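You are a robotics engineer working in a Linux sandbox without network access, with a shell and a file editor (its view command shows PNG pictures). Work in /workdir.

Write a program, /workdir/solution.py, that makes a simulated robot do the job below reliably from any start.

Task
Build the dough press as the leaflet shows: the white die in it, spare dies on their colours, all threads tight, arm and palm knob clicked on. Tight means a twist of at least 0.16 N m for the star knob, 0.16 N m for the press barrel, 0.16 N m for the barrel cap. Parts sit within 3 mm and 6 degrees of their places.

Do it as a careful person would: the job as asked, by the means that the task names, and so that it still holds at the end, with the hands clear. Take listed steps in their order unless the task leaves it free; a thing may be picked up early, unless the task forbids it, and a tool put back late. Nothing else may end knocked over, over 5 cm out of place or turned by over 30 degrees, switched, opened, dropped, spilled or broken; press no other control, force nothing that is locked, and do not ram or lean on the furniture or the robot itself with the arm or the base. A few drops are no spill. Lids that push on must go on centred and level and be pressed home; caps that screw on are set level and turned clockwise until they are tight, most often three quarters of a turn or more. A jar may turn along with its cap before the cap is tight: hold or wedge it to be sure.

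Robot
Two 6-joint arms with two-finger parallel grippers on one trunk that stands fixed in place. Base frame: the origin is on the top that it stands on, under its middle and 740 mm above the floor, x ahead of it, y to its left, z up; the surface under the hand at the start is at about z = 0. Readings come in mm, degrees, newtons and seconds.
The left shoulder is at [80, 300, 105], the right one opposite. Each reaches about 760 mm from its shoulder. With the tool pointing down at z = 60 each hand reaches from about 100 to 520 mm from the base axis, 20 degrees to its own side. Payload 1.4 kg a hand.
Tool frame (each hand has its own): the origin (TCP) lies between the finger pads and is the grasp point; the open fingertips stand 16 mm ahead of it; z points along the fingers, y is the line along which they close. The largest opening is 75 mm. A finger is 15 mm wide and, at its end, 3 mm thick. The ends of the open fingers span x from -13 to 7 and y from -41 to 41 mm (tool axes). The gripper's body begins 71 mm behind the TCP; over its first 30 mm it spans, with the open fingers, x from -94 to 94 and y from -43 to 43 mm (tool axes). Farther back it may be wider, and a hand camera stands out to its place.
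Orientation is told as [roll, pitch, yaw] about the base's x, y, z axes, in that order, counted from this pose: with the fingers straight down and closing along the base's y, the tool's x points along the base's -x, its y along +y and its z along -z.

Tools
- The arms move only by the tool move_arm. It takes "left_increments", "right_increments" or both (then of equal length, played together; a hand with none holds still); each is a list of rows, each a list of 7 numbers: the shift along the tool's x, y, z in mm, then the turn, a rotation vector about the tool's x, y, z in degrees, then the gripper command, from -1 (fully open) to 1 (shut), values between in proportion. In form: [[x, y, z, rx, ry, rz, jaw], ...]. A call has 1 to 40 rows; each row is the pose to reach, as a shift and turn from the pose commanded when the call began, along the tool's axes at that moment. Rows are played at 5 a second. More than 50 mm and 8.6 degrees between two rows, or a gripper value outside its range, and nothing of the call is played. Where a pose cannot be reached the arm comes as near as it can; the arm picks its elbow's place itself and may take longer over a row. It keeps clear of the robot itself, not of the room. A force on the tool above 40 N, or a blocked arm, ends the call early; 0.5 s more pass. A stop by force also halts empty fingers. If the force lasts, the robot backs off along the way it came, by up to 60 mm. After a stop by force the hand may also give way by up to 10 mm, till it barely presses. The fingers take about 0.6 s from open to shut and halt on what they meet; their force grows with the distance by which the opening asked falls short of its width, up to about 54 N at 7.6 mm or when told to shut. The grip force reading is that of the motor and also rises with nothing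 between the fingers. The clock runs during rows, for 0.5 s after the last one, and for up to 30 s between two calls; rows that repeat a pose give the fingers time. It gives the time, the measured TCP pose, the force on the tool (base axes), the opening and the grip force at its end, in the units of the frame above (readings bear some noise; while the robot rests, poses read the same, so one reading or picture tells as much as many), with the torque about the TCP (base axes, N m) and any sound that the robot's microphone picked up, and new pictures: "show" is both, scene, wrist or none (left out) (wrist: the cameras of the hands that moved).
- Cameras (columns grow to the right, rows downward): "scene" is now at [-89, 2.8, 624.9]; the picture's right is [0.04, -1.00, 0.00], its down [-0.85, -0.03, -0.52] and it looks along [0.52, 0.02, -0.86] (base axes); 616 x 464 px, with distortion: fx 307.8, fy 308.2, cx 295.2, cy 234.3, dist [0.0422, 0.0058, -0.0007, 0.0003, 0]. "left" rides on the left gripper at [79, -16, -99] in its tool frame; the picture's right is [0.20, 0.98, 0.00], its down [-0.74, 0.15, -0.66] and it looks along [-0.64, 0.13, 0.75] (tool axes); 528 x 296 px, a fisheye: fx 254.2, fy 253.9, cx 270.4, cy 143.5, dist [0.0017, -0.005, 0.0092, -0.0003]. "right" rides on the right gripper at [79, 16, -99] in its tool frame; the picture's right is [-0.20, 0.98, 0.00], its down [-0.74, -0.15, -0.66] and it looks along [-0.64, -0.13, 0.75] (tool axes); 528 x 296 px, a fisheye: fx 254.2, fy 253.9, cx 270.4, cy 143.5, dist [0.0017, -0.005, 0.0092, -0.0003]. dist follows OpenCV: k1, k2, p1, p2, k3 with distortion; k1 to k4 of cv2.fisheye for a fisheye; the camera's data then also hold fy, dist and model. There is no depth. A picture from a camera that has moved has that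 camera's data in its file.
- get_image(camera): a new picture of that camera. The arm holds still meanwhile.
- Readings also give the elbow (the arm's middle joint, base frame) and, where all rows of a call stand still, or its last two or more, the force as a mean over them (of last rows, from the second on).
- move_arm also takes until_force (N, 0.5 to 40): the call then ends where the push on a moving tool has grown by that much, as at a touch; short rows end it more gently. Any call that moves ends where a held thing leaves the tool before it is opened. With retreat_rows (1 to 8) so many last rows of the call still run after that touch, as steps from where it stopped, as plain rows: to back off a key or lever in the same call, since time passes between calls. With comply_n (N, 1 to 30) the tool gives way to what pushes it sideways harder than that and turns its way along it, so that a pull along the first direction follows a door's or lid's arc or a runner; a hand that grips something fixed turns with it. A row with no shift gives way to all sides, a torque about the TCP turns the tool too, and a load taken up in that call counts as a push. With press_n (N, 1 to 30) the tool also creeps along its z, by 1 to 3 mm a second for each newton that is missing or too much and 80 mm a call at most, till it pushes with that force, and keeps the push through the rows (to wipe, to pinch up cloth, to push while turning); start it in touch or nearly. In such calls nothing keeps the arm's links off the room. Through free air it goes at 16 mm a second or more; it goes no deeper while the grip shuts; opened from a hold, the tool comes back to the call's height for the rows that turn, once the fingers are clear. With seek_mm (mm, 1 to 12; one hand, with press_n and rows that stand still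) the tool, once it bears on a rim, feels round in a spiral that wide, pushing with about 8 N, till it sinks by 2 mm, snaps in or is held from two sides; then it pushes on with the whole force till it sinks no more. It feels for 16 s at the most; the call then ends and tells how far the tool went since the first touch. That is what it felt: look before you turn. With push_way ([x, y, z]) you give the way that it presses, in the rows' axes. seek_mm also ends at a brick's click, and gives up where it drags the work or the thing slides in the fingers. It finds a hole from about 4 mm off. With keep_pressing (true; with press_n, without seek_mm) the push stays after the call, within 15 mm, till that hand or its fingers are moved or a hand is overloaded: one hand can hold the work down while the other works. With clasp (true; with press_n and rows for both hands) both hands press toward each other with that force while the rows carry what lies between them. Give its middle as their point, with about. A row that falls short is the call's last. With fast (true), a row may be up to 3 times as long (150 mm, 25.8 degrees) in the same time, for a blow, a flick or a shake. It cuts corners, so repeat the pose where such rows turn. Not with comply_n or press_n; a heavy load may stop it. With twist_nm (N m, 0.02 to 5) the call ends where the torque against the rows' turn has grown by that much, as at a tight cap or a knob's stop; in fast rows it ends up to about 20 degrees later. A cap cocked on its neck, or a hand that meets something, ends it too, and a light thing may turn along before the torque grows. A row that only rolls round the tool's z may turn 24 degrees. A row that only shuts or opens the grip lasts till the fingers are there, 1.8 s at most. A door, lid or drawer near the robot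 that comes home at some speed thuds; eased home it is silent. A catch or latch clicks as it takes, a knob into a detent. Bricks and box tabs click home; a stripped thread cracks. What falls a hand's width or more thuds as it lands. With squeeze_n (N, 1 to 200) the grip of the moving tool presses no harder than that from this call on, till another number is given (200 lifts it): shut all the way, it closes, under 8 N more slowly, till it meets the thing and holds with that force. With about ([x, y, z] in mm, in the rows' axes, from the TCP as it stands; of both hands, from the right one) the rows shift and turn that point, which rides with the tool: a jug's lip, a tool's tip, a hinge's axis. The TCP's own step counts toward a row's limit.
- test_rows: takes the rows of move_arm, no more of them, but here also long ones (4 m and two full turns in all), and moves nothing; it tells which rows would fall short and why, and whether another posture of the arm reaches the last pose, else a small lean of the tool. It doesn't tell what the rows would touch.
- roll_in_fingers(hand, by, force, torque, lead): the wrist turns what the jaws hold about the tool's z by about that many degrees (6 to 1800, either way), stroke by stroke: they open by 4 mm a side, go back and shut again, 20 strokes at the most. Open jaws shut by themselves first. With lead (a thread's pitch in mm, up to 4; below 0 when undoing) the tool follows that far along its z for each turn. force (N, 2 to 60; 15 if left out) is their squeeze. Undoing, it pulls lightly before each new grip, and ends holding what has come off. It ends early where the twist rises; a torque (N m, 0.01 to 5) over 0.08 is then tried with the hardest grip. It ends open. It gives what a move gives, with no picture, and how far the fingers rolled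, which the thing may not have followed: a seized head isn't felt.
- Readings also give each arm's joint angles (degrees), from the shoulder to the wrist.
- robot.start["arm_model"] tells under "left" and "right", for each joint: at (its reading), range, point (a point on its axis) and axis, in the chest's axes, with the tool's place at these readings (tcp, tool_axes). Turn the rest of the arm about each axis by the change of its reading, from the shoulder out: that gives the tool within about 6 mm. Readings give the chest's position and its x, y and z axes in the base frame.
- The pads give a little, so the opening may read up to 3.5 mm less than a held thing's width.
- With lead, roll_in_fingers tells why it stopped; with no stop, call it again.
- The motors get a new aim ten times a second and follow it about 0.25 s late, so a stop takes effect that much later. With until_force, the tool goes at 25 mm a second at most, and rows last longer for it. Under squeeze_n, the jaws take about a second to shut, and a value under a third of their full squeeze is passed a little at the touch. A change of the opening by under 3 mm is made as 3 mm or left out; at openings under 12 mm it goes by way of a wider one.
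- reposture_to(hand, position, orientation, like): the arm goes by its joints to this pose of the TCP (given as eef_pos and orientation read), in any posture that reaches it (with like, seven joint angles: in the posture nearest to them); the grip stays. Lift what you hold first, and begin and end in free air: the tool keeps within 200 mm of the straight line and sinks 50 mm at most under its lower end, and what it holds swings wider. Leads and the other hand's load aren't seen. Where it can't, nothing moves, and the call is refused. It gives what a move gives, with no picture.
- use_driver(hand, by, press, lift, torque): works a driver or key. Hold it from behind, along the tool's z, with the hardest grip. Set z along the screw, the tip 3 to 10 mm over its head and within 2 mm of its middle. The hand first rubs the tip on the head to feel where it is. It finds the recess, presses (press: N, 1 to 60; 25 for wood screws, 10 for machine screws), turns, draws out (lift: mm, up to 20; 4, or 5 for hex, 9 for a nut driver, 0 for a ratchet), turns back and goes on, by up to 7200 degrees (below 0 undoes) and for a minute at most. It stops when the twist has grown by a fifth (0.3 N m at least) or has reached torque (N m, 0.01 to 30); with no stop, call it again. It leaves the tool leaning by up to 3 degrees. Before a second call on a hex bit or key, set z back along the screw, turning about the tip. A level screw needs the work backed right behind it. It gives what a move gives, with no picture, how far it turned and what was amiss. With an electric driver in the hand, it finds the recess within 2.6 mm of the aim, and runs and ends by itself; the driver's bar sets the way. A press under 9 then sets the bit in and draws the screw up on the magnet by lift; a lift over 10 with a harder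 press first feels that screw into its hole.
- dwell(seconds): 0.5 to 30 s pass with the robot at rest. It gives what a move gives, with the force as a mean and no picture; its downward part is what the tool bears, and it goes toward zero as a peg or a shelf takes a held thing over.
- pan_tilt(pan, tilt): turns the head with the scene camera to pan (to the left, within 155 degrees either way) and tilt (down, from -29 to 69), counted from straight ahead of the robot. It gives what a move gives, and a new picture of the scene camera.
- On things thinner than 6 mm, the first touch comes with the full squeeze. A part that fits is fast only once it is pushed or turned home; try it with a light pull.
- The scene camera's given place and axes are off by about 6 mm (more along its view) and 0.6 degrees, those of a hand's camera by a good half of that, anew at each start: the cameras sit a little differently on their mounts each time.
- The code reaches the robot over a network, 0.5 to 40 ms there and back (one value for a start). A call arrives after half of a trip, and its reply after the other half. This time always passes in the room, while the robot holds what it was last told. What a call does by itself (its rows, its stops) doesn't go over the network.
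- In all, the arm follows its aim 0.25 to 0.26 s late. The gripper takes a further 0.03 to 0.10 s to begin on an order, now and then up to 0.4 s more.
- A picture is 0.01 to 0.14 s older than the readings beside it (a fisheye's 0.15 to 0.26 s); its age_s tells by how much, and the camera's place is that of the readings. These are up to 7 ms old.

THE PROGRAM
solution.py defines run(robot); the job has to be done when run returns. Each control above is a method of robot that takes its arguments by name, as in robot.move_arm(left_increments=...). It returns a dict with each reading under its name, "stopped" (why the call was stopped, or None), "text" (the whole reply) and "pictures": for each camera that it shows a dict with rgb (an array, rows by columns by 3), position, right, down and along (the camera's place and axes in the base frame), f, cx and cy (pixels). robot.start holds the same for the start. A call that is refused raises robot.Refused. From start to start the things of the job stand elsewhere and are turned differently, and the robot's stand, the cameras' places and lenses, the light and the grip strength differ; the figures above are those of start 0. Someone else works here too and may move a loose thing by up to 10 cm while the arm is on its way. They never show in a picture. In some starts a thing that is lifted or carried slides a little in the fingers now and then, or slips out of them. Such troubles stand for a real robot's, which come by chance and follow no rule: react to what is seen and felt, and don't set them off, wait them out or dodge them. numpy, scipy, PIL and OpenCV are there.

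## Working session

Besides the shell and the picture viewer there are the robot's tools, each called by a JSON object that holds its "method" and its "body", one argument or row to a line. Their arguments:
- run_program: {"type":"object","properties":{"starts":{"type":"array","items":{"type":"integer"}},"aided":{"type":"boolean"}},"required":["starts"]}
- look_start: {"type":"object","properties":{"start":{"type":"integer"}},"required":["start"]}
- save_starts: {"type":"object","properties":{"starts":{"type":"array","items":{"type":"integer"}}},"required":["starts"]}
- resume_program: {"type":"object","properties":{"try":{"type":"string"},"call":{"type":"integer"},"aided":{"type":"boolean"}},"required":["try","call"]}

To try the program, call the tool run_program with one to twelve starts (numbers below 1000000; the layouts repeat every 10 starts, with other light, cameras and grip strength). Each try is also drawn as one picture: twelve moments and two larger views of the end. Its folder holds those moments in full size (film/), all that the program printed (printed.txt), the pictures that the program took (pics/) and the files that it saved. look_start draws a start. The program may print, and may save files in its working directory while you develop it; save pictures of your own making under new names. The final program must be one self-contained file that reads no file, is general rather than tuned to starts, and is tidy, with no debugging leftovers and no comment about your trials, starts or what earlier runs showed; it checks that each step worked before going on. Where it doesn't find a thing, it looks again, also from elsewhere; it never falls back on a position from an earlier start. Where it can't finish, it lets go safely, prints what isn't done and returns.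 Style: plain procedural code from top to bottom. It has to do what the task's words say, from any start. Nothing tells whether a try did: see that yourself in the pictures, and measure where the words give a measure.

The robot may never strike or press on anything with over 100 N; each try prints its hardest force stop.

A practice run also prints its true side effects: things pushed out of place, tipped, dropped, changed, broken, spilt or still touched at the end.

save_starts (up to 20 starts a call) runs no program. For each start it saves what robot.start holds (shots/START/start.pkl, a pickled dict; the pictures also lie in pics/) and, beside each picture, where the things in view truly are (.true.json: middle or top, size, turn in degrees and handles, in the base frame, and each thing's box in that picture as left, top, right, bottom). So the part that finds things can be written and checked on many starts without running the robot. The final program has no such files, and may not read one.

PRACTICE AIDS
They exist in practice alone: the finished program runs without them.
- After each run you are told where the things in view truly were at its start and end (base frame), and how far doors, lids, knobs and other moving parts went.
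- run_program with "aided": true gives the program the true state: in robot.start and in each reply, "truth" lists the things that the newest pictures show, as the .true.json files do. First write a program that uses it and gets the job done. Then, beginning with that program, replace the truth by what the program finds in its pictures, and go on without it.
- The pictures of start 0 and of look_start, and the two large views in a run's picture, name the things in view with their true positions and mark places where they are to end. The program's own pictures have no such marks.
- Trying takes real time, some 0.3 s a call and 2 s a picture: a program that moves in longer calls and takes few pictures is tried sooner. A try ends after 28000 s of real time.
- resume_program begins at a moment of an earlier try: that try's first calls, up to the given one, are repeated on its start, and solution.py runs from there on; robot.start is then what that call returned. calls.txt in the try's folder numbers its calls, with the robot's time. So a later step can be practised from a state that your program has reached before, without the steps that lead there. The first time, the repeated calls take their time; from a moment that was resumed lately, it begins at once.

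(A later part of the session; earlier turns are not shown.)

```bash
cd /workdir; cat dev/base.py; cat dev/vis.py; cat dev/parts.py; cat dev/data.py
```

```text
import time, pickle
import numpy as np
import cv2
from scipy.spatial.transform import Rotation as Rot
from scipy.optimize import least_squares

DOWN = np.diag([-1.0, 1.0, -1.0])
S = {}

def rot(axis, deg):
    a = np.asarray(axis, float)
    return cv2.Rodrigues(a / np.linalg.norm(a) * np.radians(deg))[0]

def pose(p, R):
    T = np.eye(4); T[:3, :3] = R; T[:3, 3] = p
    return T

def rpy(r, p, y):
    return Rot.from_euler('xyz', [r, p, y], degrees=True).as_matrix() @ DOWN

def to_rpy(R):
    return Rot.from_matrix(R @ DOWN).as_euler('xyz', degrees=True)

def read_pose(r, h):
    return pose(r[h + '_eef_pos'], rpy(*r[h + '_orientation']))

def rows_to(A, B, jaw, step=30, turn=7):
    d = A[:3, :3].T @ (B[:3, 3] - A[:3, 3])
    w = Rot.from_matrix(A[:3, :3].T @ B[:3, :3]).as_rotvec(degrees=True)
    n = int(max(1, np.ceil(np.linalg.norm(d) / step), np.ceil(np.linalg.norm(w) / turn)))
    return [[*map(float, d * k / n), *map(float, w * k / n), jaw] for k in range(1, n + 1)]

def init(robot):
    S['robot'] = robot; S['r'] = robot.start; S['log'] = []
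    S['jaw'] = {'left': -1.0, 'right': -1.0}

def call(name, **kw):
    t = time.time()
    r = getattr(S['robot'], name)(**kw)
    S['log'].append((name, kw, r, time.time() - t))
    if 'left_eef_pos' in r: S['r'] = r
    return r

def go(h, p, R, show='none', step=30, turn=7, hold=0, **kw):
    rows = rows_to(read_pose(S['r'], h), pose(p, R), S['jaw'][h], step, turn)
    rows += [rows[-1]] * hold
    r = call('move_arm', **{h + '_increments': rows}, show=show, **kw)
    print(h, 'want', np.round(p, 1), np.round(to_rpy(R), 1), 'got', r[h + '_eef_pos'], r[h + '_orientation'], r[h + '_joint angles'], 'F', r[h + '_wrist_force'], r['stopped'])
    return r

def dump():
    pickle.dump(S['log'], open('log.pkl', 'wb'))

SIDE = {'left': 1.0, 'right': -1.0}
LIMITS = np.array([[-148, 173], [-88, 118], [2, 175], [-88, 88], [2, 178], [-118, 118]], float)
UPPER, FORE, FORE_UP, WRIST, HAND, OFFSET = 264.0, 245.0, 60.0, 74.0, 166.1, 44.3

def rx(a): c, s = np.cos(np.radians(a)), np.sin(np.radians(a)); return np.array([[1, 0, 0], [0, c, -s], [0, s, c]])
def ry(a): c, s = np.cos(np.radians(a)), np.sin(np.radians(a)); return np.array([[c, 0, s], [0, 1, 0], [-s, 0, c]])
def rz(a): c, s = np.cos(np.radians(a)), np.sin(np.radians(a)); return np.array([[c, -s, 0], [s, c, 0], [0, 0, 1]])

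def joints(r, h):
    return np.delete(np.array(r[h + '_joint angles'], float), 2)

def fk(h, q, full=False):
    s = SIDE[h]
    R1 = rz(-s * q[0]); p1 = np.array([60, 300 * s, 105.0]); p2 = p1 + R1 @ [20, 0, 0]
    R2 = R1 @ ry(q[1]); p3 = p2 + R2 @ [0, 0, UPPER]
    R3 = R2 @ ry(q[2]); p4 = p3 + R3 @ [-FORE_UP, 0, FORE]
    R4 = R3 @ ry(q[3]); p5 = p4 + R4 @ [0, 0, WRIST]
    R5 = R4 @ rx(-s * (q[4] - 90))
    R6 = R5 @ rz(-s * q[5])
    T = pose(p5 + R6 @ [OFFSET, 0, HAND], R6)
    if full:
        return T, np.array([p1, p2, p3, p4, p5, p5]), np.array([[0, 0, -s], R1[:, 1], R1[:, 1], R1[:, 1], -s * R4[:, 0], -s * R5[:, 2]])
    return T

def ik(h, T):
    s = SIDE[h]; R = T[:3, :3]
    p5 = T[:3, 3] - R @ [OFFSET, 0, HAND] - [60, 300 * s, 105]
    a = np.degrees(np.arctan2(p5[1], p5[0]))
    L = rz(-a) @ R
    b = -np.degrees(np.arcsin(np.clip(L[1, 2], -1, 1)))
    pitch = np.degrees(np.arctan2(L[0, 2], L[2, 2])) % 360
    M = (ry(pitch) @ rx(b)).T @ L
    w = rz(-a) @ p5 - [20, 0, 0] - ry(pitch) @ [0, 0, WRIST]
    d = np.hypot(w[0], w[2]); F = np.hypot(FORE, FORE_UP)
    c = (d * d - UPPER ** 2 - F * F) / (2 * UPPER * F)
    if abs(c) > 1: return None
    e = np.arccos(c)
    q2 = np.degrees(np.arctan2(w[0], w[2]) - np.arctan2(F * np.sin(e), UPPER + F * c))
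    q3 = np.degrees(e + np.arctan2(FORE_UP, FORE))
    return np.array([-s * a, q2, q3, pitch - q2 - q3, 90 - s * b, -s * np.degrees(np.arctan2(M[1, 0], M[0, 0]))])

def margin(h, T):
    q = ik(h, T)
    return -99.0 if q is None else float(np.minimum(q - LIMITS[:, 0], LIMITS[:, 1] - q).min())

def setcmd(h, p, R):
    r = call('reposture_to', hand=h, position=[float(v) for v in p], orientation=[float(v) for v in to_rpy(R)])
    S.setdefault('cmd', {})[h] = pose(p, R)
    S['log'][-1] += (h, S['cmd'][h])
    return r

def mv(h, p, R, show='none', step=30, turn=7, hold=0, **kw):
    T = pose(p, R)
    if margin(h, T) < 1:
        print('unreachable', h, p, to_rpy(R), ik(h, T)); return None
    rows = rows_to(S['cmd'][h], T, S['jaw'][h], step, turn)
    rows += [rows[-1]] * hold
    r = call('move_arm', **{h + '_increments': rows}, show=show, **kw)
    S['cmd'][h] = T
    S['log'][-1] += (h, T)
    print(len(S['log']), h[0], np.round(p), np.round(to_rpy(R)), 'err', np.round(read_pose(r, h)[:3, 3] - p, 1), np.round(joints(r, h) - ik(h, T), 1), 'F', r[h + '_wrist_force'], r['stopped'])
    return r
from base import *
inv = np.linalg.inv

def apply(T, P):
    return P @ T[:3, :3].T + T[:3, 3]

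def unit(v):
    return v / np.linalg.norm(v, axis=-1, keepdims=True)

def project(pic, P):
    z = np.maximum(P[..., 2], 1e-3)
    r = np.maximum(np.hypot(P[..., 0], P[..., 1]), 1e-9)
    k = pic['dist']
    if pic['model'] == 'fisheye':
        a = np.arctan2(r, P[..., 2]); a2 = a * a
        s = a * (1 + a2 * (k[0] + a2 * (k[1] + a2 * (k[2] + a2 * k[3])))) / r
        x, y = P[..., 0] * s, P[..., 1] * s
    else:
        x, y = P[..., 0] / z, P[..., 1] / z
        r2 = np.minimum(x * x + y * y, 9.0)
        s = 1 + r2 * (k[0] + r2 * (k[1] + r2 * k[4]))
        x, y = x * s + 2 * k[2] * x * y + k[3] * (r2 + 2 * x * x), y * s + 2 * k[3] * x * y + k[2] * (r2 + 2 * y * y)
    return np.stack([pic['f'] * x + pic['cx'], pic['fy'] * y + pic['cy']], -1)

def rays(pic, uv):
    K = np.array([[pic['f'], 0, pic['cx']], [0, pic['fy'], pic['cy']], [0, 0, 1]])
    uv = np.asarray(uv, float).reshape(-1, 1, 2)
    f = cv2.fisheye.undistortPoints if pic['model'] == 'fisheye' else cv2.undistortPoints
    xy = f(uv, K, np.asarray(pic['dist'], float)).reshape(-1, 2)
    return unit(np.c_[xy, np.ones(len(xy))])

def given_pose(pic):
    U, _, V = np.linalg.svd(np.array([pic['right'], pic['down'], pic['along']]).T)
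    return pose(pic['position'], U @ V)

def twist(x):
    return pose(x[:3], cv2.Rodrigues(np.asarray(x[3:], float))[0])

def untwist(T):
    return np.r_[T[:3, 3], Rot.from_matrix(T[:3, :3]).as_rotvec()]

def adjoint(T):
    R, p = T[:3, :3], T[:3, 3]
    A = np.zeros((6, 6)); A[:3, :3] = A[3:, 3:] = R
    A[:3, 3:] = np.cross(p, R.T).T
    return A

def spread(T, mm, deg):
    A = adjoint(T) * np.r_[np.broadcast_to(mm, 3), np.radians(np.broadcast_to(deg, 3))]
    return A @ A.T

# ---- shapes
def ring(r, z, x=0.0, y=0.0, w=1.0, n=None):
    a = np.linspace(0, 2 * np.pi, n or int(max(12, 2.4 * r)), endpoint=False)
    c, s, o = np.cos(a), np.sin(a), np.zeros_like(a)
    return np.c_[x + r * c, y + r * s, z + o, -s, c, o, o, o + w]

def line(p, q, w=1.0, r0=0.0, r1=None, gap=3.0, n=None):
    p, q = np.array(p, float), np.array(q, float)
    n = n or int(max(2, np.linalg.norm(q - p) / gap))
    t = (np.arange(n)[:, None] + 0.5) / n
    return np.c_[p + t * (q - p), np.tile(unit(q - p), (n, 1)), r0 + t * ((r0 if r1 is None else r1) - r0), np.full(n, w)]

def sides(r, z0, z1, x=0.0, y=0.0, w=1.0, n=None):
    return np.r_[line((x, y, z0), (x, y, z1), w, r, n=n), line((x, y, z0), (x, y, z1), w, -r, n=n)]

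def corners(a, b, x=0.0, y=0.0):
    return [(x + a, y + b), (x - a, y + b), (x - a, y - b), (x + a, y - b)]

def outline(cs, z, w=1.0, gap=3.0, n=None):
    return np.vstack([line((*cs[k - 1], z), (*cs[k], z), w, gap=gap, n=n) for k in range(len(cs))])

def uprights(cs, z0, z1, w=1.0, n=None):
    return np.vstack([line((*c, z0), (*c, z1), w, n=n) for c in cs])

def inside(part, P):
    hit = np.zeros(P.shape[:-1], bool)
    for sign, x, y, a, b, z0, z1 in part['solids']:
        dx, dy = P[..., 0] - x, P[..., 1] - y
        m = (dx * dx + dy * dy < a * a) if b is None else (abs(dx) < a) & (abs(dy) < b)
        m &= (P[..., 2] > z0) & (P[..., 2] < z1)
        hit = hit | m if sign > 0 else hit & ~m
    return hit

STEPS = 0.7 * 1.125 ** np.arange(48)

def edge_points(part, T):
    E = part['edges']
    eye = inv(T)[:3, 3]
    P = E[:, :3].copy()
    d = (eye - P)[:, :2]
    L = np.maximum(np.linalg.norm(d, axis=1), abs(E[:, 6]) + 1e-3); d = d / L[:, None]
    c = E[:, 6] / L
    P[:, :2] += E[:, 6:7] * (d * c[:, None] + np.c_[-d[:, 1], d[:, 0]] * np.sqrt(1 - c * c)[:, None])
    return P

def visible(pic, part, T, others=()):
    P = edge_points(part, T)
    Pc = apply(T, P)
    uv = project(pic, Pc)
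    H, W = pic['rgb'].shape[:2]
    ok = (uv[:, 0] > 4) & (uv[:, 0] < W - 5) & (uv[:, 1] > 4) & (uv[:, 1] < H - 5) & (Pc[:, 2] > 10)
    if 'free' in pic:
        ok[ok] = pic['free'][uv[ok, 1].astype(int), uv[ok, 0].astype(int)]
    idx = np.flatnonzero(ok)
    Q = Pc[idx, None] - unit(Pc[idx])[:, None] * STEPS[:, None]
    hid = inside(part, apply(inv(T), Q)).any(1)
    for other, To in others:
        hid |= inside(other, apply(inv(To), Q)).any(1)
    return idx[~hid]

def prepare(pic):
    im = cv2.GaussianBlur(pic['rgb'].astype(np.float32), (0, 0), 0.6)
    mix = np.array([[0.33, 0.34, 0.33], [1.0, -1.0, 0.0], [0.5, 0.5, -1.0]], np.float32)
    pic['mixed'] = im @ mix.T
    pic['level'] = cv2.GaussianBlur(pic['mixed'][..., 0], (0, 0), 2.5) + 25
    gx = cv2.Sobel(pic['mixed'], -1, 1, 0, scale=1 / 8) / pic['level'][..., None]
    gy = cv2.Sobel(pic['mixed'], -1, 0, 1, scale=1 / 8) / pic['level'][..., None]
    xx, xy, yy = (gx * gx).sum(-1), (gx * gy).sum(-1), (gy * gy).sum(-1)
    mag = np.sqrt(np.maximum(np.hypot(xx - yy, 2 * xy), 0))
    ang = 0.5 * np.arctan2(2 * xy, xx - yy)
    power = mag * mag / (mag * mag + 0.045 ** 2)
    pic['ridges'] = np.array([power * np.cos(ang - k * np.pi / 8) ** 8 for k in range(8)], np.float32)
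    pic['blurred'] = {}
    return pic

def ridges(pic, width):
    if width not in pic['blurred']:
        out = []
        for E in pic['ridges']:
            if width >= 2:
                E = cv2.dilate(E, cv2.getStructuringElement(cv2.MORPH_ELLIPSE, (int(width) | 1,) * 2))
            out.append(cv2.GaussianBlur(E, (0, 0), width * 0.7))
        out = np.array(out)
        pic['blurred'][width] = out - 0.6 * out.mean(0)
    return pic['blurred'][width]

def normals(pic, part, T, idx):
    Pc = apply(T, edge_points(part, T)[idx])
    uv = project(pic, Pc)
    t = project(pic, Pc + 0.2 * part['edges'][idx, 3:6] @ T[:3, :3].T) - uv
    t = unit(t + 1e-9)
    return Pc, uv, np.c_[-t[:, 1], t[:, 0]]

def search(pic, part, T, cov, others=(), count=1500, keep=3):
    idx = visible(pic, part, T, others)
    if len(idx) < 12: return [T]
    idx = idx[::max(1, len(idx) // 150)]
    Pc, uv, n = normals(pic, part, T, idx)
    o = np.round(np.arctan2(n[:, 1], n[:, 0]) / np.pi * 8).astype(int) % 8
    w = part['edges'][idx, 7]
    H, W = pic['rgb'].shape[:2]
    rng = np.random.default_rng(0)
    L = np.linalg.cholesky(cov + 1e-10 * np.eye(6))
    mid = Pc.mean(0)
    def moved(Z):
        X = Z @ L.T
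        R = Rot.from_rotvec(X[:, 3:]).as_matrix()
        return R, mid + X[:, :3] + np.cross(X[:, 3:], mid) - R @ mid
    def score(Z, width):
        R, t = moved(Z)
        q = np.round(project(pic, Pc @ R.transpose(0, 2, 1) + t[:, None])).astype(int)
        v = ridges(pic, width)[o, np.clip(q[..., 1], 0, H - 1), np.clip(q[..., 0], 0, W - 1)]
        return v @ w / w.sum() - 0.002 * (Z * Z).sum(1)
    Z = rng.normal(size=(count, 6)); Z[0] = 0
    R, t = moved(Z[:50])
    px = np.sqrt(((project(pic, Pc @ R.transpose(0, 2, 1) + t[:, None]) - uv) ** 2).sum(-1).mean())
    widths = [x for x in (6, 4, 2.5, 1.5, 1) if x <= max(1.5, px / 2.5)]
    s = score(Z, widths[0])
    Z = Z[np.argsort(-s)[:20]]
    for width in widths:
        for _ in range(3):
            cand = Z[:, None] + rng.normal(size=(len(Z), 24, 6)) * min(0.7, 1.3 * width / px) * rng.uniform(0.3, 1.3, (len(Z), 24, 1))
            cand[:, 0] = Z
            s = score(cand.reshape(-1, 6), width).reshape(len(Z), -1)
            Z = cand[np.arange(len(Z)), s.argmax(1)]
        Z = Z[np.argsort(-s.max(1))[:max(keep, int(len(Z) * 0.65))]]
    R, t = moved(Z[:keep])
    return [pose(b, a) @ T for a, b in zip(R, t)]

OFFS = np.arange(-6, 6.01, 0.5)

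def profiles(pic, uv, n):
    t = np.c_[n[:, 1], -n[:, 0]]
    acc = 0
    for k in (-1.0, 0.0, 1.0):
        g = (uv[:, None] + n[:, None] * OFFS[:, None] + k * t[:, None]).astype(np.float32)
        acc = acc + cv2.remap(pic['mixed'], g[..., 0], g[..., 1], cv2.INTER_CUBIC, borderMode=cv2.BORDER_REPLICATE) / 3
    d = np.linalg.norm(acc[:, 2:] - acc[:, :-2], axis=-1)
    return d / pic['level'][uv[:, 1].astype(int), uv[:, 0].astype(int)][:, None]

def matches(pic, uv, n, sigma):
    d = profiles(pic, uv, n)
    a, b, c = d[:, :-2], d[:, 1:-1], d[:, 2:]
    peak = (b >= a) & (b > c)
    at = OFFS[2:-2] + 0.25 * (a - c) / np.minimum(a - 2 * b + c, -1e-6) * peak
    power = b * b / (b * b + 0.045 ** 2)
    k = (peak * power * np.sqrt(b) * np.exp(-0.5 * (at / sigma) ** 2)).argmax(1)
    i = np.arange(len(k))
    return at[i, k], power[i, k] * peak[i, k]

def jacobian(pic, Pc, n):
    uv = project(pic, Pc)
    G = np.stack([((project(pic, Pc + 0.01 * e) - uv) * n).sum(1) * 100 for e in np.eye(3)], 1)
    return np.c_[G, np.cross(Pc, G)]

def refine(pic, part, T, T0, cov, others=()):
    info = inv(cov + 1e-10 * np.eye(6))
    out = dict(T=T, H=np.zeros((6, 6)), score=0.0, seen=0.0, n=0, far=0.0)
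    for it, sigma in enumerate((2.5, 2.0, 1.5, 1.2, 1.0, 0.8, 0.8)):
        if it in (0, 3):
            idx = visible(pic, part, T, others)
            if len(idx) < 10: return out
        Pc, uv, n = normals(pic, part, T, idx)
        uv = np.clip(uv, 0, np.array(pic['rgb'].shape[1::-1]) - 1)
        r, power = matches(pic, uv, n, sigma)
        J = jacobian(pic, Pc, n)
        w0 = part['edges'][idx, 7]
        fit = power / (1 + (r / (0.7 * sigma)) ** 2) ** 2
        w = w0 * fit / 0.7 ** 2
        H = (J.T * w) @ J
        mid = pose(Pc.mean(0), np.eye(3))
        e = adjoint(mid) @ untwist(inv(mid) @ T @ inv(T0) @ mid)
        x = np.linalg.solve(H + info, J.T @ (w * r) - info @ e)
        T = mid @ twist(adjoint(inv(mid)) @ x) @ inv(mid) @ T
    good = power * np.exp(-0.5 * (r / 0.8) ** 2)
    return dict(T=T, H=H, score=float(good @ w0 / w0.sum()), seen=float(w0.sum() / part['edges'][:, 7].sum()), n=len(idx), far=float(e @ info @ e),
                idx=idx, uv=uv, nrm=n, r=r, good=good)

def fit(pic, part, T, cov, others=(), keep=3, count=1500):
    res = [refine(pic, part, X, T, cov, others) for X in search(pic, part, T, cov, others, count, keep) + [T]]
    return max(res, key=lambda f: f['score'] * f['seen'] ** 0.3 - 0.002 * f['far'])

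def draw(pic, fits, k=2):
    im = cv2.resize(np.ascontiguousarray(pic['rgb'][..., ::-1]), None, fx=k, fy=k, interpolation=cv2.INTER_CUBIC)
    for f in fits:
        for u, g in zip(f.get('uv', []), f.get('good', [])):
            x, y = np.round((u + 0.5) * k - 0.5).astype(int)
            im[max(y - (k > 2), 0):y + 1, max(x - (k > 2), 0):x + 1] = (0, 255, 0) if g > 0.4 else (255, 0, 255)
    return im[::-1, ::-1].copy() if pic['model'] == 'fisheye' else im
from vis import *
POCKETS = {'red': -99.0, 'yellow': -33.0, 'green': 33.0, 'blue': 99.0}
ROW, POST, AXIS, BLOCK = -42.0, (-60.0, 36.0), (30.0, 36.0), (112.0, 45.0)
PLATE, FLOOR, SHOULDER, TENON, STUD, BLOCK_TOP = 16.0, 11.5, 93.5, 105.3, 120.0, 38.0

def stand_model():
    edges = [ring(27.1, PLATE, *AXIS), outline(corners(134, 74), PLATE, 0.7, 5), ring(2.3, BLOCK_TOP, *BLOCK), sides(3.75, TENON, STUD - 2, *POST)]
    solids = [(1, 0, 0, 134, 74, 0, PLATE), (1, *POST, 3.2, None, 0, STUD)]
    for x in POCKETS.values():
        edges += [ring(16.8, 11.7, x, ROW, 2), ring(23.85, PLATE, x, ROW)]
        solids.append((-1, x, ROW, 24, None, FLOOR, 30))
    for c, a, z0, z1 in ((POST, 11.5, PLATE, SHOULDER), (POST, 6.85, SHOULDER, TENON), (BLOCK, 8.85, PLATE, BLOCK_TOP)):
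        cs = corners(a, a, *c)
        edges += [uprights(cs, z0, z1), outline(cs, z1), outline(cs, z0, 0.5)]
        solids.append((1, *c, a, a, 0, z1))
    return dict(edges=np.vstack(edges), solids=solids)
from vis import *
np.set_printoptions(precision=2,suppress=True,linewidth=200)
def load(run):
    L=pickle.load(open(f'/workdir/runs/{run}/log.pkl','rb'))
    out=[];last=None
    for k,l in enumerate(L):
        r=l[2]
        if 'left_eef_pos' in r:last=r
        for c,p in r.get('pictures',{}).items():
            p=dict(p);p['cam']=c;p['r']=last;p['k']=k+1;p['truth']={t['name']:t for t in r.get('truth',[])}
            out.append(p)
    return out
def tpose(t):
    return pose([t['centre'][0],t['centre'][1],t['foot_top_z'][0]],rz(t['yaw']))
```

```bash
cd /workdir; cat dev/geo3.py; cat dev/geo5.py; cat dev/an3.py dev/an4.py; cat dev/e3.py; cat truth_tab.py
```

```text
from geo1 import *
import sys
D={p['k']:p for p in P}
def hexa(r,turn=0): return [(r*np.cos(np.radians(turn+60*k)),r*np.sin(np.radians(turn+60*k))) for k in range(6)]
def rod(r,z0,z1,x=0,y=0,sign=1): return (sign,x,y,r,None,z0,z1)
def die(g): return dict(edges=np.vstack([ring(g['r'],g['h'],n=50),ring(g['r'],0,w=.5,n=50),sides(g['r'],0,g['h'],n=4)]),solids=[rod(g['r']-.1,0,g['h']-.1)])
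def cup(g): return dict(edges=np.vstack([ring(g['r'],g['h'],n=60),ring(g['ri'],g['h'],n=60),ring(g['r'],0,w=.5,n=50),ring(g['ri'],g['f'],w=.5,n=50),sides(g['r'],0,g['h'],n=10)]),solids=[rod(g['r']-.1,0,g['h']-.1),rod(g['ri']+.1,g['f']-.1,50,sign=-1)])
def cap(g): return dict(edges=np.vstack([ring(g['r'],g['h'],n=60),ring(g['ri'],g['h'],n=16),ring(g['r'],0,w=.5,n=50),sides(g['r'],0,g['h'],n=5)]),solids=[rod(g['r']-.1,0,g['h']-.1)])
def plunger(g): return dict(edges=np.vstack([ring(g['r'],g['h'],n=50),ring(g['r'],0,w=.5,n=50),sides(g['r'],0,g['h'],n=3),sides(g['rr'],g['h'],g['H'],n=35),ring(g['rr'],g['H'],n=14),ring(g['rr'],g['h'],n=14)]),solids=[rod(g['r']-.1,0,g['h']-.1),rod(g['rr']-.1,0,g['H']-.1)])
def barrel(g): return dict(edges=np.vstack([ring(g['R'],0,n=60),ring(g['Ri'],0,n=60),ring(g['R'],g['c'],n=60),sides(g['R'],0,g['c'],n=4),sides(g['r'],g['c'],g['H'],n=25),ring(g['r'],g['H'],n=60),ring(g['ri'],g['H'],n=60)]),solids=[rod(g['R']-.1,0.1,g['c']-.1),rod(g['r']-.1,1,g['H']-.1),rod(g['ri']+.1,-1,99,sign=-1),rod(g['Ri']+.1,-1,7,sign=-1)])
def palm(g): return dict(edges=np.vstack([ring(g['R'],g['a'],n=48),ring(g['R'],g['b'],n=48),sides(g['R'],g['a'],g['b'],n=4),ring(g['t'],g['H'],w=.5,n=30),uprights(corners(g['s'],g['s']),0,g['a'],n=5),outline(corners(g['s'],g['s']),0,n=6)]),solids=[rod(g['R']-.1,g['a'],g['b']),rod(g['t']-.1,g['a'],g['H']-.1),rod((g['t']+g['R'])/2,g['a'],(g['H']+g['b'])/2-.1),(1,0,0,g['s']-.1,g['s']-.1,0,g['a'])])
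def star(g): return dict(edges=np.vstack([outline(hexa(g['R']),g['H'],n=7),outline(hexa(g['R']),0,.5,n=7),uprights(hexa(g['R']),0,g['H'],.5,n=5),ring(g['ri'],g['H'],n=12)]),solids=[rod(g['R']*.866,0,g['H']-.1)])
def pin(g): return dict(edges=np.vstack([ring(g['r'],g['H'],n=20),ring(g['r'],g['a'],n=20),sides(g['r'],g['a'],g['H'],n=12),outline(corners(g['b'],g['b']),g['bt'],n=8)]),solids=[rod(g['r']-.1,g['a'],g['H']-.1)])
def arm(g):
    X=g['X']
    E=[ring(g['n'],g['H'],X,n=60),ring(g['ni'],g['H'],X,n=60),ring(g['n'],g['h'],X,n=60),ring(g['R'],g['h'],X,n=70),ring(g['R'],0,X,w=.5,n=70),ring(g['bore'],g['seat'],X,n=50),ring(g['ni'],g['seat'],X,w=.5,n=50),ring(g['bore'],0,X,w=.5,n=50),
       outline(corners(g['a'],g['a']),g['hb'],n=10),outline(corners(g['a'],g['a']),0,.5,n=10),uprights(corners(g['a'],g['a']),0,g['hb'],.5,n=4),outline(corners(g['s'],g['s']),g['hb'],n=6)]
    for s in (1,-1): E+=[line((g['a'],s*g['w'],g['hw']),(X-31,s*g['w'],g['hw']),n=14),line((g['a'],s*g['w'],g['lw']),(X-31,s*g['w'],g['lw']),.5,n=14)]
    return dict(edges=np.vstack(E),solids=[rod(g['R']-.1,0,g['h']-.1,X),rod(g['n']-.1,0,g['H']-.1,X),(1,0,0,g['a']-.1,g['a']-.1,0,g['hb']-.1),(1,40,0,25,g['w']-.1,0,g['hw']-.1),rod(g['ni']+.1,g['seat']-.1,50,X,sign=-1),rod(g['bore']+.1,-1,50,X,sign=-1)])
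T0=P[0]['truth']
def wp(name,off=(0,0,0)):
    t=[p['truth'][name] for p in P if name in p['truth']][0]
    R=rz(t['yaw']);
    return pose(np.array(t['centre'])+R@(np.array(off)-[0,0,t['size'][2]/2]),R)
Rb=rz(-28)@ry(93)
J={'die':(die,dict(r=23.,h=12.),wp('yellow press die'),(37,39,40,41,42),('r',)),
 'cup':(cup,dict(r=26.,h=34.,ri=24.,f=3.),wp('steel drip cup'),(39,40,41,42,37),('r',)),
 'cap':(cap,dict(r=30.,h=16.,ri=5.5),wp('barrel cap'),(25,26,27,28,29),('r',)),
 'plunger':(plunger,dict(r=23.,h=10.,rr=5.,H=115.),wp('press plunger'),(4,5,15,16,17,18,34),('r',)),
 'barrel':(barrel,dict(R=30.,Ri=27.5,c=11.,r=26.5,ri=24.,H=85.),pose(np.array([286,-414,29])-Rb[:,2]*42.5,Rb),(17,20,21,22,23),('R',)),
 'palm':(palm,dict(R=20.,a=17.,b=28.,t=12.,H=34.,s=9.),wp('palm knob'),(15,26,27,28,29,6),('R',)),
 'star':(star,dict(R=18.,H=19.,ri=4.),wp('star knob'),(4,5,17,18,15),('H',)),
 'pin':(pin,dict(r=6.5,H=61.,a=22.,b=13.,bt=21.),wp('cleaning pin'),(36,37,38,8,9),('H','r')),
 'arm':(arm,dict(X=90.,n=27.,ni=24.,H=20.,h=12.,R=33.,bore=19.,seat=14.,a=16.,hb=12.,s=7.5,w=11.,hw=11.,lw=1.),wp('press arm',(-53.5,0,0)),(4,5,6,12,13,14,15,16,19,20),('X',))}
out=[]
for n in sys.argv[1:]:
    model,G,W,ks,fixed=J[n];pics=[prepare(D[k]) for k in ks];M=model(G);Ts=[]
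    for p in pics:
        T=inv(given_pose(p))@W
        f=fit(p,M,T,spread(np.eye(4),4,2.5)+spread(T,2,(8,8,8) if n=='barrel' else (2,2,8)),count=6000,keep=6);Ts.append(f['T'])
        p['info']=inv(spread(f['T'],5,4))
    print(n)
    for rep in range(2):
        import io,contextlib
        with contextlib.redirect_stdout(io.StringIO()) as s: bundle(model,G,pics,Ts,6,fixed)
        M=model(G);fs=[fit(p,M,T,spread(T,2,2)) for p,T in zip(pics,Ts)];Ts=[f['T'] for f in fs]
    print(s.getvalue(),np.array([f['score'] for f in fs]))
    for p,f in sorted(zip(pics,fs),key=lambda a:a[1]['T'][2,3])[:2]:
        im=draw(p,[f],4);u=(np.array([528,296])-f['uv'])*4;c=(u.max(0)+u.min(0))/2;w=int((u.max(0)-u.min(0)).max()+40)
        out.append(cv2.resize(cv2.getRectSubPix(im,(w,w),tuple(map(float,c))),(280,280),interpolation=cv2.INTER_AREA))
mont(out,'../pics/a.png',6,1)
from data import *
from mont import mont
groups=[]
for run in ('005_start15','005_start3'):
    P=load(run)[-16:]
    groups+=[P[0:3],P[6:9]]
for s in range(20):
    r=pickle.load(open(f'../shots/{s}/start.pkl','rb'))
    for h in SIDE: groups.append([dict(r['pictures'][h],cam=h,r=r)])
G=dict(n0x=4.,n0z=16.,f0x=-4.,f0z=15.,f1x=-45.,t=3.,o1x=3.,o1y=10.,o1z=-7.,o2x=0.,o2y=29.,n1x=17.)
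def model(g,op):
    E=[]
    for s in (1,-1):
        def V(x,y,z):return (x,s*(op/2+y),z)
        E+=[line(V(g['f0x'],0,g['f0z']),V(g['f1x'],0,-45),n=20),line(V(g['n0x'],g['t'],g['n0z']),V(g['o1x'],g['o1y'],g['o1z']),n=10),line(V(g['o1x'],g['o1y'],g['o1z']),V(g['o2x'],g['o2y'],-40),n=12),
            line(V(g['n0x'],0,g['n0z']),V(g['f0x'],0,g['f0z']),n=5),line(V(g['n0x'],0,g['n0z']),V(g['n0x'],g['t'],g['n0z']),n=3),line(V(g['n0x'],0,g['n0z']),V(g['n1x'],0,-60),.3,n=12)]
    return dict(edges=np.vstack(E),solids=[])
T0=[];Ts=[]
for g in groups:
    p=g[0];h=p['cam'];T=inv(given_pose(p))@read_pose(p['r'],h);T0.append(T)
    for p in g:
        prepare(p)
    f=fit(g[0],model(G,g[0]['r'][h+'_opening']),T,spread(np.eye(4),3.5,.5),count=3000);Ts.append(f['T'])
    for p in g: p['blurred']={};p['ridges']=None
keys=list(G);prior=inv(spread(np.eye(4),(2.5,2.5,4),.35))
for rd,s in enumerate([3,3,2.5,2.5,2,2,2,1.5,1.5,1.5,1,1,1,1,1,1]):
    n=len(keys);A=np.eye(n)*.02;b=np.zeros(n);back=[];fs=[]
    for i,g in enumerate(groups):
        H=prior.copy();B=np.zeros((6,n));gg=-prior@untwist(Ts[i]@inv(T0[i]))
        for p in g:
            op=p['r'][p['cam']+'_opening'];M=model(G,op);idx=np.arange(len(M['edges']));Pc,uv,nr=normals(p,M,Ts[i],idx)
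            r,pw=matches(p,uv,nr,s);w=M['edges'][idx,7]*pw/(1+(r/(.7*s))**2)**2*.5
            J=jacobian(p,Pc,nr);K=np.stack([((project(p,apply(Ts[i],model({**G,k:G[k]+.1},op)['edges'][:,:3]))-uv)*nr).sum(1)*10 for k in keys],1)
            H+=(J.T*w)@J;B+=(J.T*w)@K;gg+=J.T@(w*r);A+=(K.T*w)@K;b+=K.T@(w*r)
            fs.append((p,dict(uv=uv,good=pw*np.exp(-.5*(r/.8)**2))))
        Hi=inv(H);A-=B.T@Hi@B;b-=B.T@Hi@gg;back.append((Hi,B,gg))
    d=np.linalg.solve(A,b)
    for k,v in zip(keys,d):G[k]+=v
    for i,(Hi,B,gg) in enumerate(back):Ts[i]=twist(Hi@(gg-B@d))@Ts[i]
print({k:round(float(v),1) for k,v in G.items()},np.sqrt(np.diag(inv(A))))
E=np.array([untwist(a@inv(b)) for a,b in zip(T0,Ts)])*np.r_[1,1,1,57.3,57.3,57.3]
print(E[:4],E.mean(0),E.std(0));print(np.array([f['good'].mean() for p,f in fs]))
mont([draw(p,[f],3)[:750,250:1350] for p,f in (fs[0],fs[2],fs[9],fs[15])],'../pics/a.png',2,.7)
from data import *
from parts import *
import sys
run=sys.argv[1]
P=[p for p in load(run) if p['cam']=='left']
L=pickle.load(open(f'../runs/{run}/log.pkl','rb'))
chroma=np.array([p['rgb'][...,0].astype(float)-p['rgb'][...,2] for p in P[:-6]])
lum=np.array([p['rgb'].mean(-1) for p in P[:-6]])
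free=np.percentile(chroma,92,axis=0)>28
free=cv2.erode(cv2.morphologyEx(free.astype(np.uint8),cv2.MORPH_OPEN,np.ones((5,5))),np.ones((7,7)))>0
M=stand_model();out=[];last=None
for p in P[:-6]:
    t=p['truth'].get('dough press stand')
    if t is None: continue
    if t['centre']!=last:print(p['k'],t['centre'],t['yaw'],p['r']['left_eef_pos'],p['r']['left_wrist_force']);last=t['centre']
    p['free']=free;prepare(p)
    W=tpose(t);Cg=given_pose(p)
    f=fit(p,M,inv(Cg)@W,spread(np.eye(4),8,3),count=4000)
    A=read_pose(p['r'],'left');At=W@inv(f['T'])@inv(inv(A)@Cg)
    cmd=[l[5] for l in L[:p['k']] if len(l)>4 and l[4]=='left'][-1]
    out.append(dict(k=p['k'],W=W,T=f['T'],H=f['H'],score=f['score'],q=joints(p['r'],'left'),qc=ik('left',cmd),qt=ik('left',At),M=inv(A)@Cg,A=A,r={a:b for a,b in p['r'].items() if a not in('pictures','truth')}))
    for k in ('ridges','blurred','mixed'):del p[k]
pickle.dump(out,open(f'an3_{run}.pkl','wb'))
from data import *
MASS=np.array([1.3,1.0,0.45,0.4,0.8])
def gravity(h,q):
    T,p,ax=fk(h,q,True)
    c=np.array([(p[1]+p[2])/2,(p[2]+p[3])/2,(p[3]+p[4])/2,p[4]+T[:3,2]*20,T[:3,3]-T[:3,2]*85-T[:3,0]*20])
    tau=np.zeros(6)
    for j in range(1,6):
        for k in range(j-1,5): tau[j]+=ax[j]@np.cross(c[k]-p[j],[0,0,-9.81*MASS[k]])/1000
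    return tau
for run in ('005_start3','005_start15'):
    o=pickle.load(open(f'an3_{run}.pkl','rb'))
    o=[a for a in o[1:58:9]+o[58:] if a['score']>0.68]
    q=np.array([ik('left',a['A']) for a in o]);qc=np.array([a['qc'] for a in o]);tau=np.array([gravity('left',x) for x in q])
    M=o[0]['M'].copy();M[:3,3]=np.mean([a['M'][:3,3] for a in o],0)
    print(run,len(o),'tau',tau.mean(0),tau.std(0))
    sg=np.tanh((qc-q)/0.4)
    for use in ([],['mount'],['mount','flex'],['mount','play'],['mount','flex','play'],['mount','flex','play','gain'],['mount','flex','play','base']):
        def res(x,rep=False):
            out=[];err=[]
            W=o[0]['W']@pose([x[0],x[1],0],rz(x[2]))
            if 'base' in use: W=twist(np.r_[0,0,x[33],np.radians(x[34:36]),0])@W
            for a,qq,t,s in zip(o,q,tau,sg):
                d=x[3:9]+('flex' in use)*x[15:21]*t+('play' in use)*x[21:27]*s+('gain' in use)*x[27:33]*(qq-q.mean(0))/100
                F=fk('left',qq+d);Mm=M@twist(np.r_[x[9:12],np.radians(x[12:15])]*('mount' in use))
                e=untwist(a['T']@inv(inv(F@Mm)@W))
                C=inv(a['H'])+spread(inv(M),0.3,0.1)
                out.append(np.linalg.solve(np.linalg.cholesky(C),e));Ft=W@inv(a['T'])@inv(Mm);err.append(np.r_[Ft[:3,3]-F[:3,3],np.degrees(untwist(inv(F)@Ft)[3:])])
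            if rep:return np.array(err)
            return np.r_[np.concatenate(out),x/np.r_[.5,.5,.5,[3]*6,[3]*3,[.4]*3,[1]*6,[.5]*6,[2]*6,2,1,1]]
        s=least_squares(res,np.zeros(36));x=s.x
        print(use,'cost %.0f'%s.cost,'rms',res(x,True).std(0),'\n   W',x[:3],'off',x[3:9],'mount',x[9:15],*[(n,x[a:a+6]) for n,a in(('flex',15),('play',21),('gain',27),('base',33)) if n in use])
def look(h):
    call('get_image', camera=h)
def run(robot):
    np.set_printoptions(precision=2,suppress=True,linewidth=200)
    init(robot)
    T={t['name']:t for t in robot.start['truth']}
    c=np.array(T['dough press stand']['centre'])*[1,1,0]
    rng=np.random.default_rng(int(c[0]))
    for h in SIDE:
        setcmd(h, [380, 300*SIDE[h], 160], rpy(0,-10,0))
    h='left'
    mv(h,c+[-40,60,175],rpy(0,-15,-35))
    q0=ik(h,pose(c+[-40,10,140],rpy(0,-8,-35)))
    def goq(q,hold=3):
        X=fk(h,q);mv(h,X[:3,3],X[:3,:3],hold=hold);look(h)
    goq(q0,0)
    for k in range(3):
        call('dwell',seconds=0.5);look(h)
    amp=np.array([1,1,1,1.5,1.5,2])
    for j in range(6):
        for a in (4,0,-1,-2,-3,-5,-2,-1,0):
            q=q0.copy();q[j]+=a*amp[j]*(-1 if j==1 else 1)*(0.6 if j in(1,2) else 1)
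            goq(q)
    for k in range(25):
        p=c+[rng.uniform(-70,20),rng.uniform(-90,130),rng.uniform(150,200)]
        R=rpy(rng.uniform(-10,10),rng.uniform(-25,0),rng.uniform(-80,0))
        if margin(h,pose(p,R))>3:
            mv(h,p,R,hold=3);look(h)
    mv(h,[300,300,200],rpy(0,-25,0))
    mv(h,[400,300,220],rpy(0,-60,0),hold=3)
    h='right'
    mv(h,[400,-200,220],rpy(0,-60,0),hold=3)
    for h in SIDE:
        for jaw in (-1,-0.5,0,0.5,1,-1):
            S['jaw'][h]=jaw;X=S['cmd'][h];mv(h,X[:3,3],X[:3,:3],hold=5);look(h)
    mv('left',[400,100,220],rpy(0,-20,0),hold=3)
    mv('right',[400,-150,240],rpy(0,-45,80),hold=3);look('right')
    mv('right',[400,-150,300],rpy(0,-45,80),hold=3);look('right')
    mv('right',[400,-150,300],rpy(0,-65,80),hold=3);look('right')
    look('scene')
    dump()
import json,glob,collections
T=collections.defaultdict(dict)
for s in range(20):
    for f in glob.glob(f'shots/{s}/pics/*.true.json'):
        for t in json.load(open(f))['things']:
            T[t['name']][s]=t
for n in T:
    print(n)
    for s in sorted(T[n]):
        t=T[n][s]
        if s<10 or (s-10 not in T[n]) or T[n][s-10]['centre']!=t['centre']:
            print('  ',s,{k:v for k,v in t.items() if k not in('name','box')})
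```

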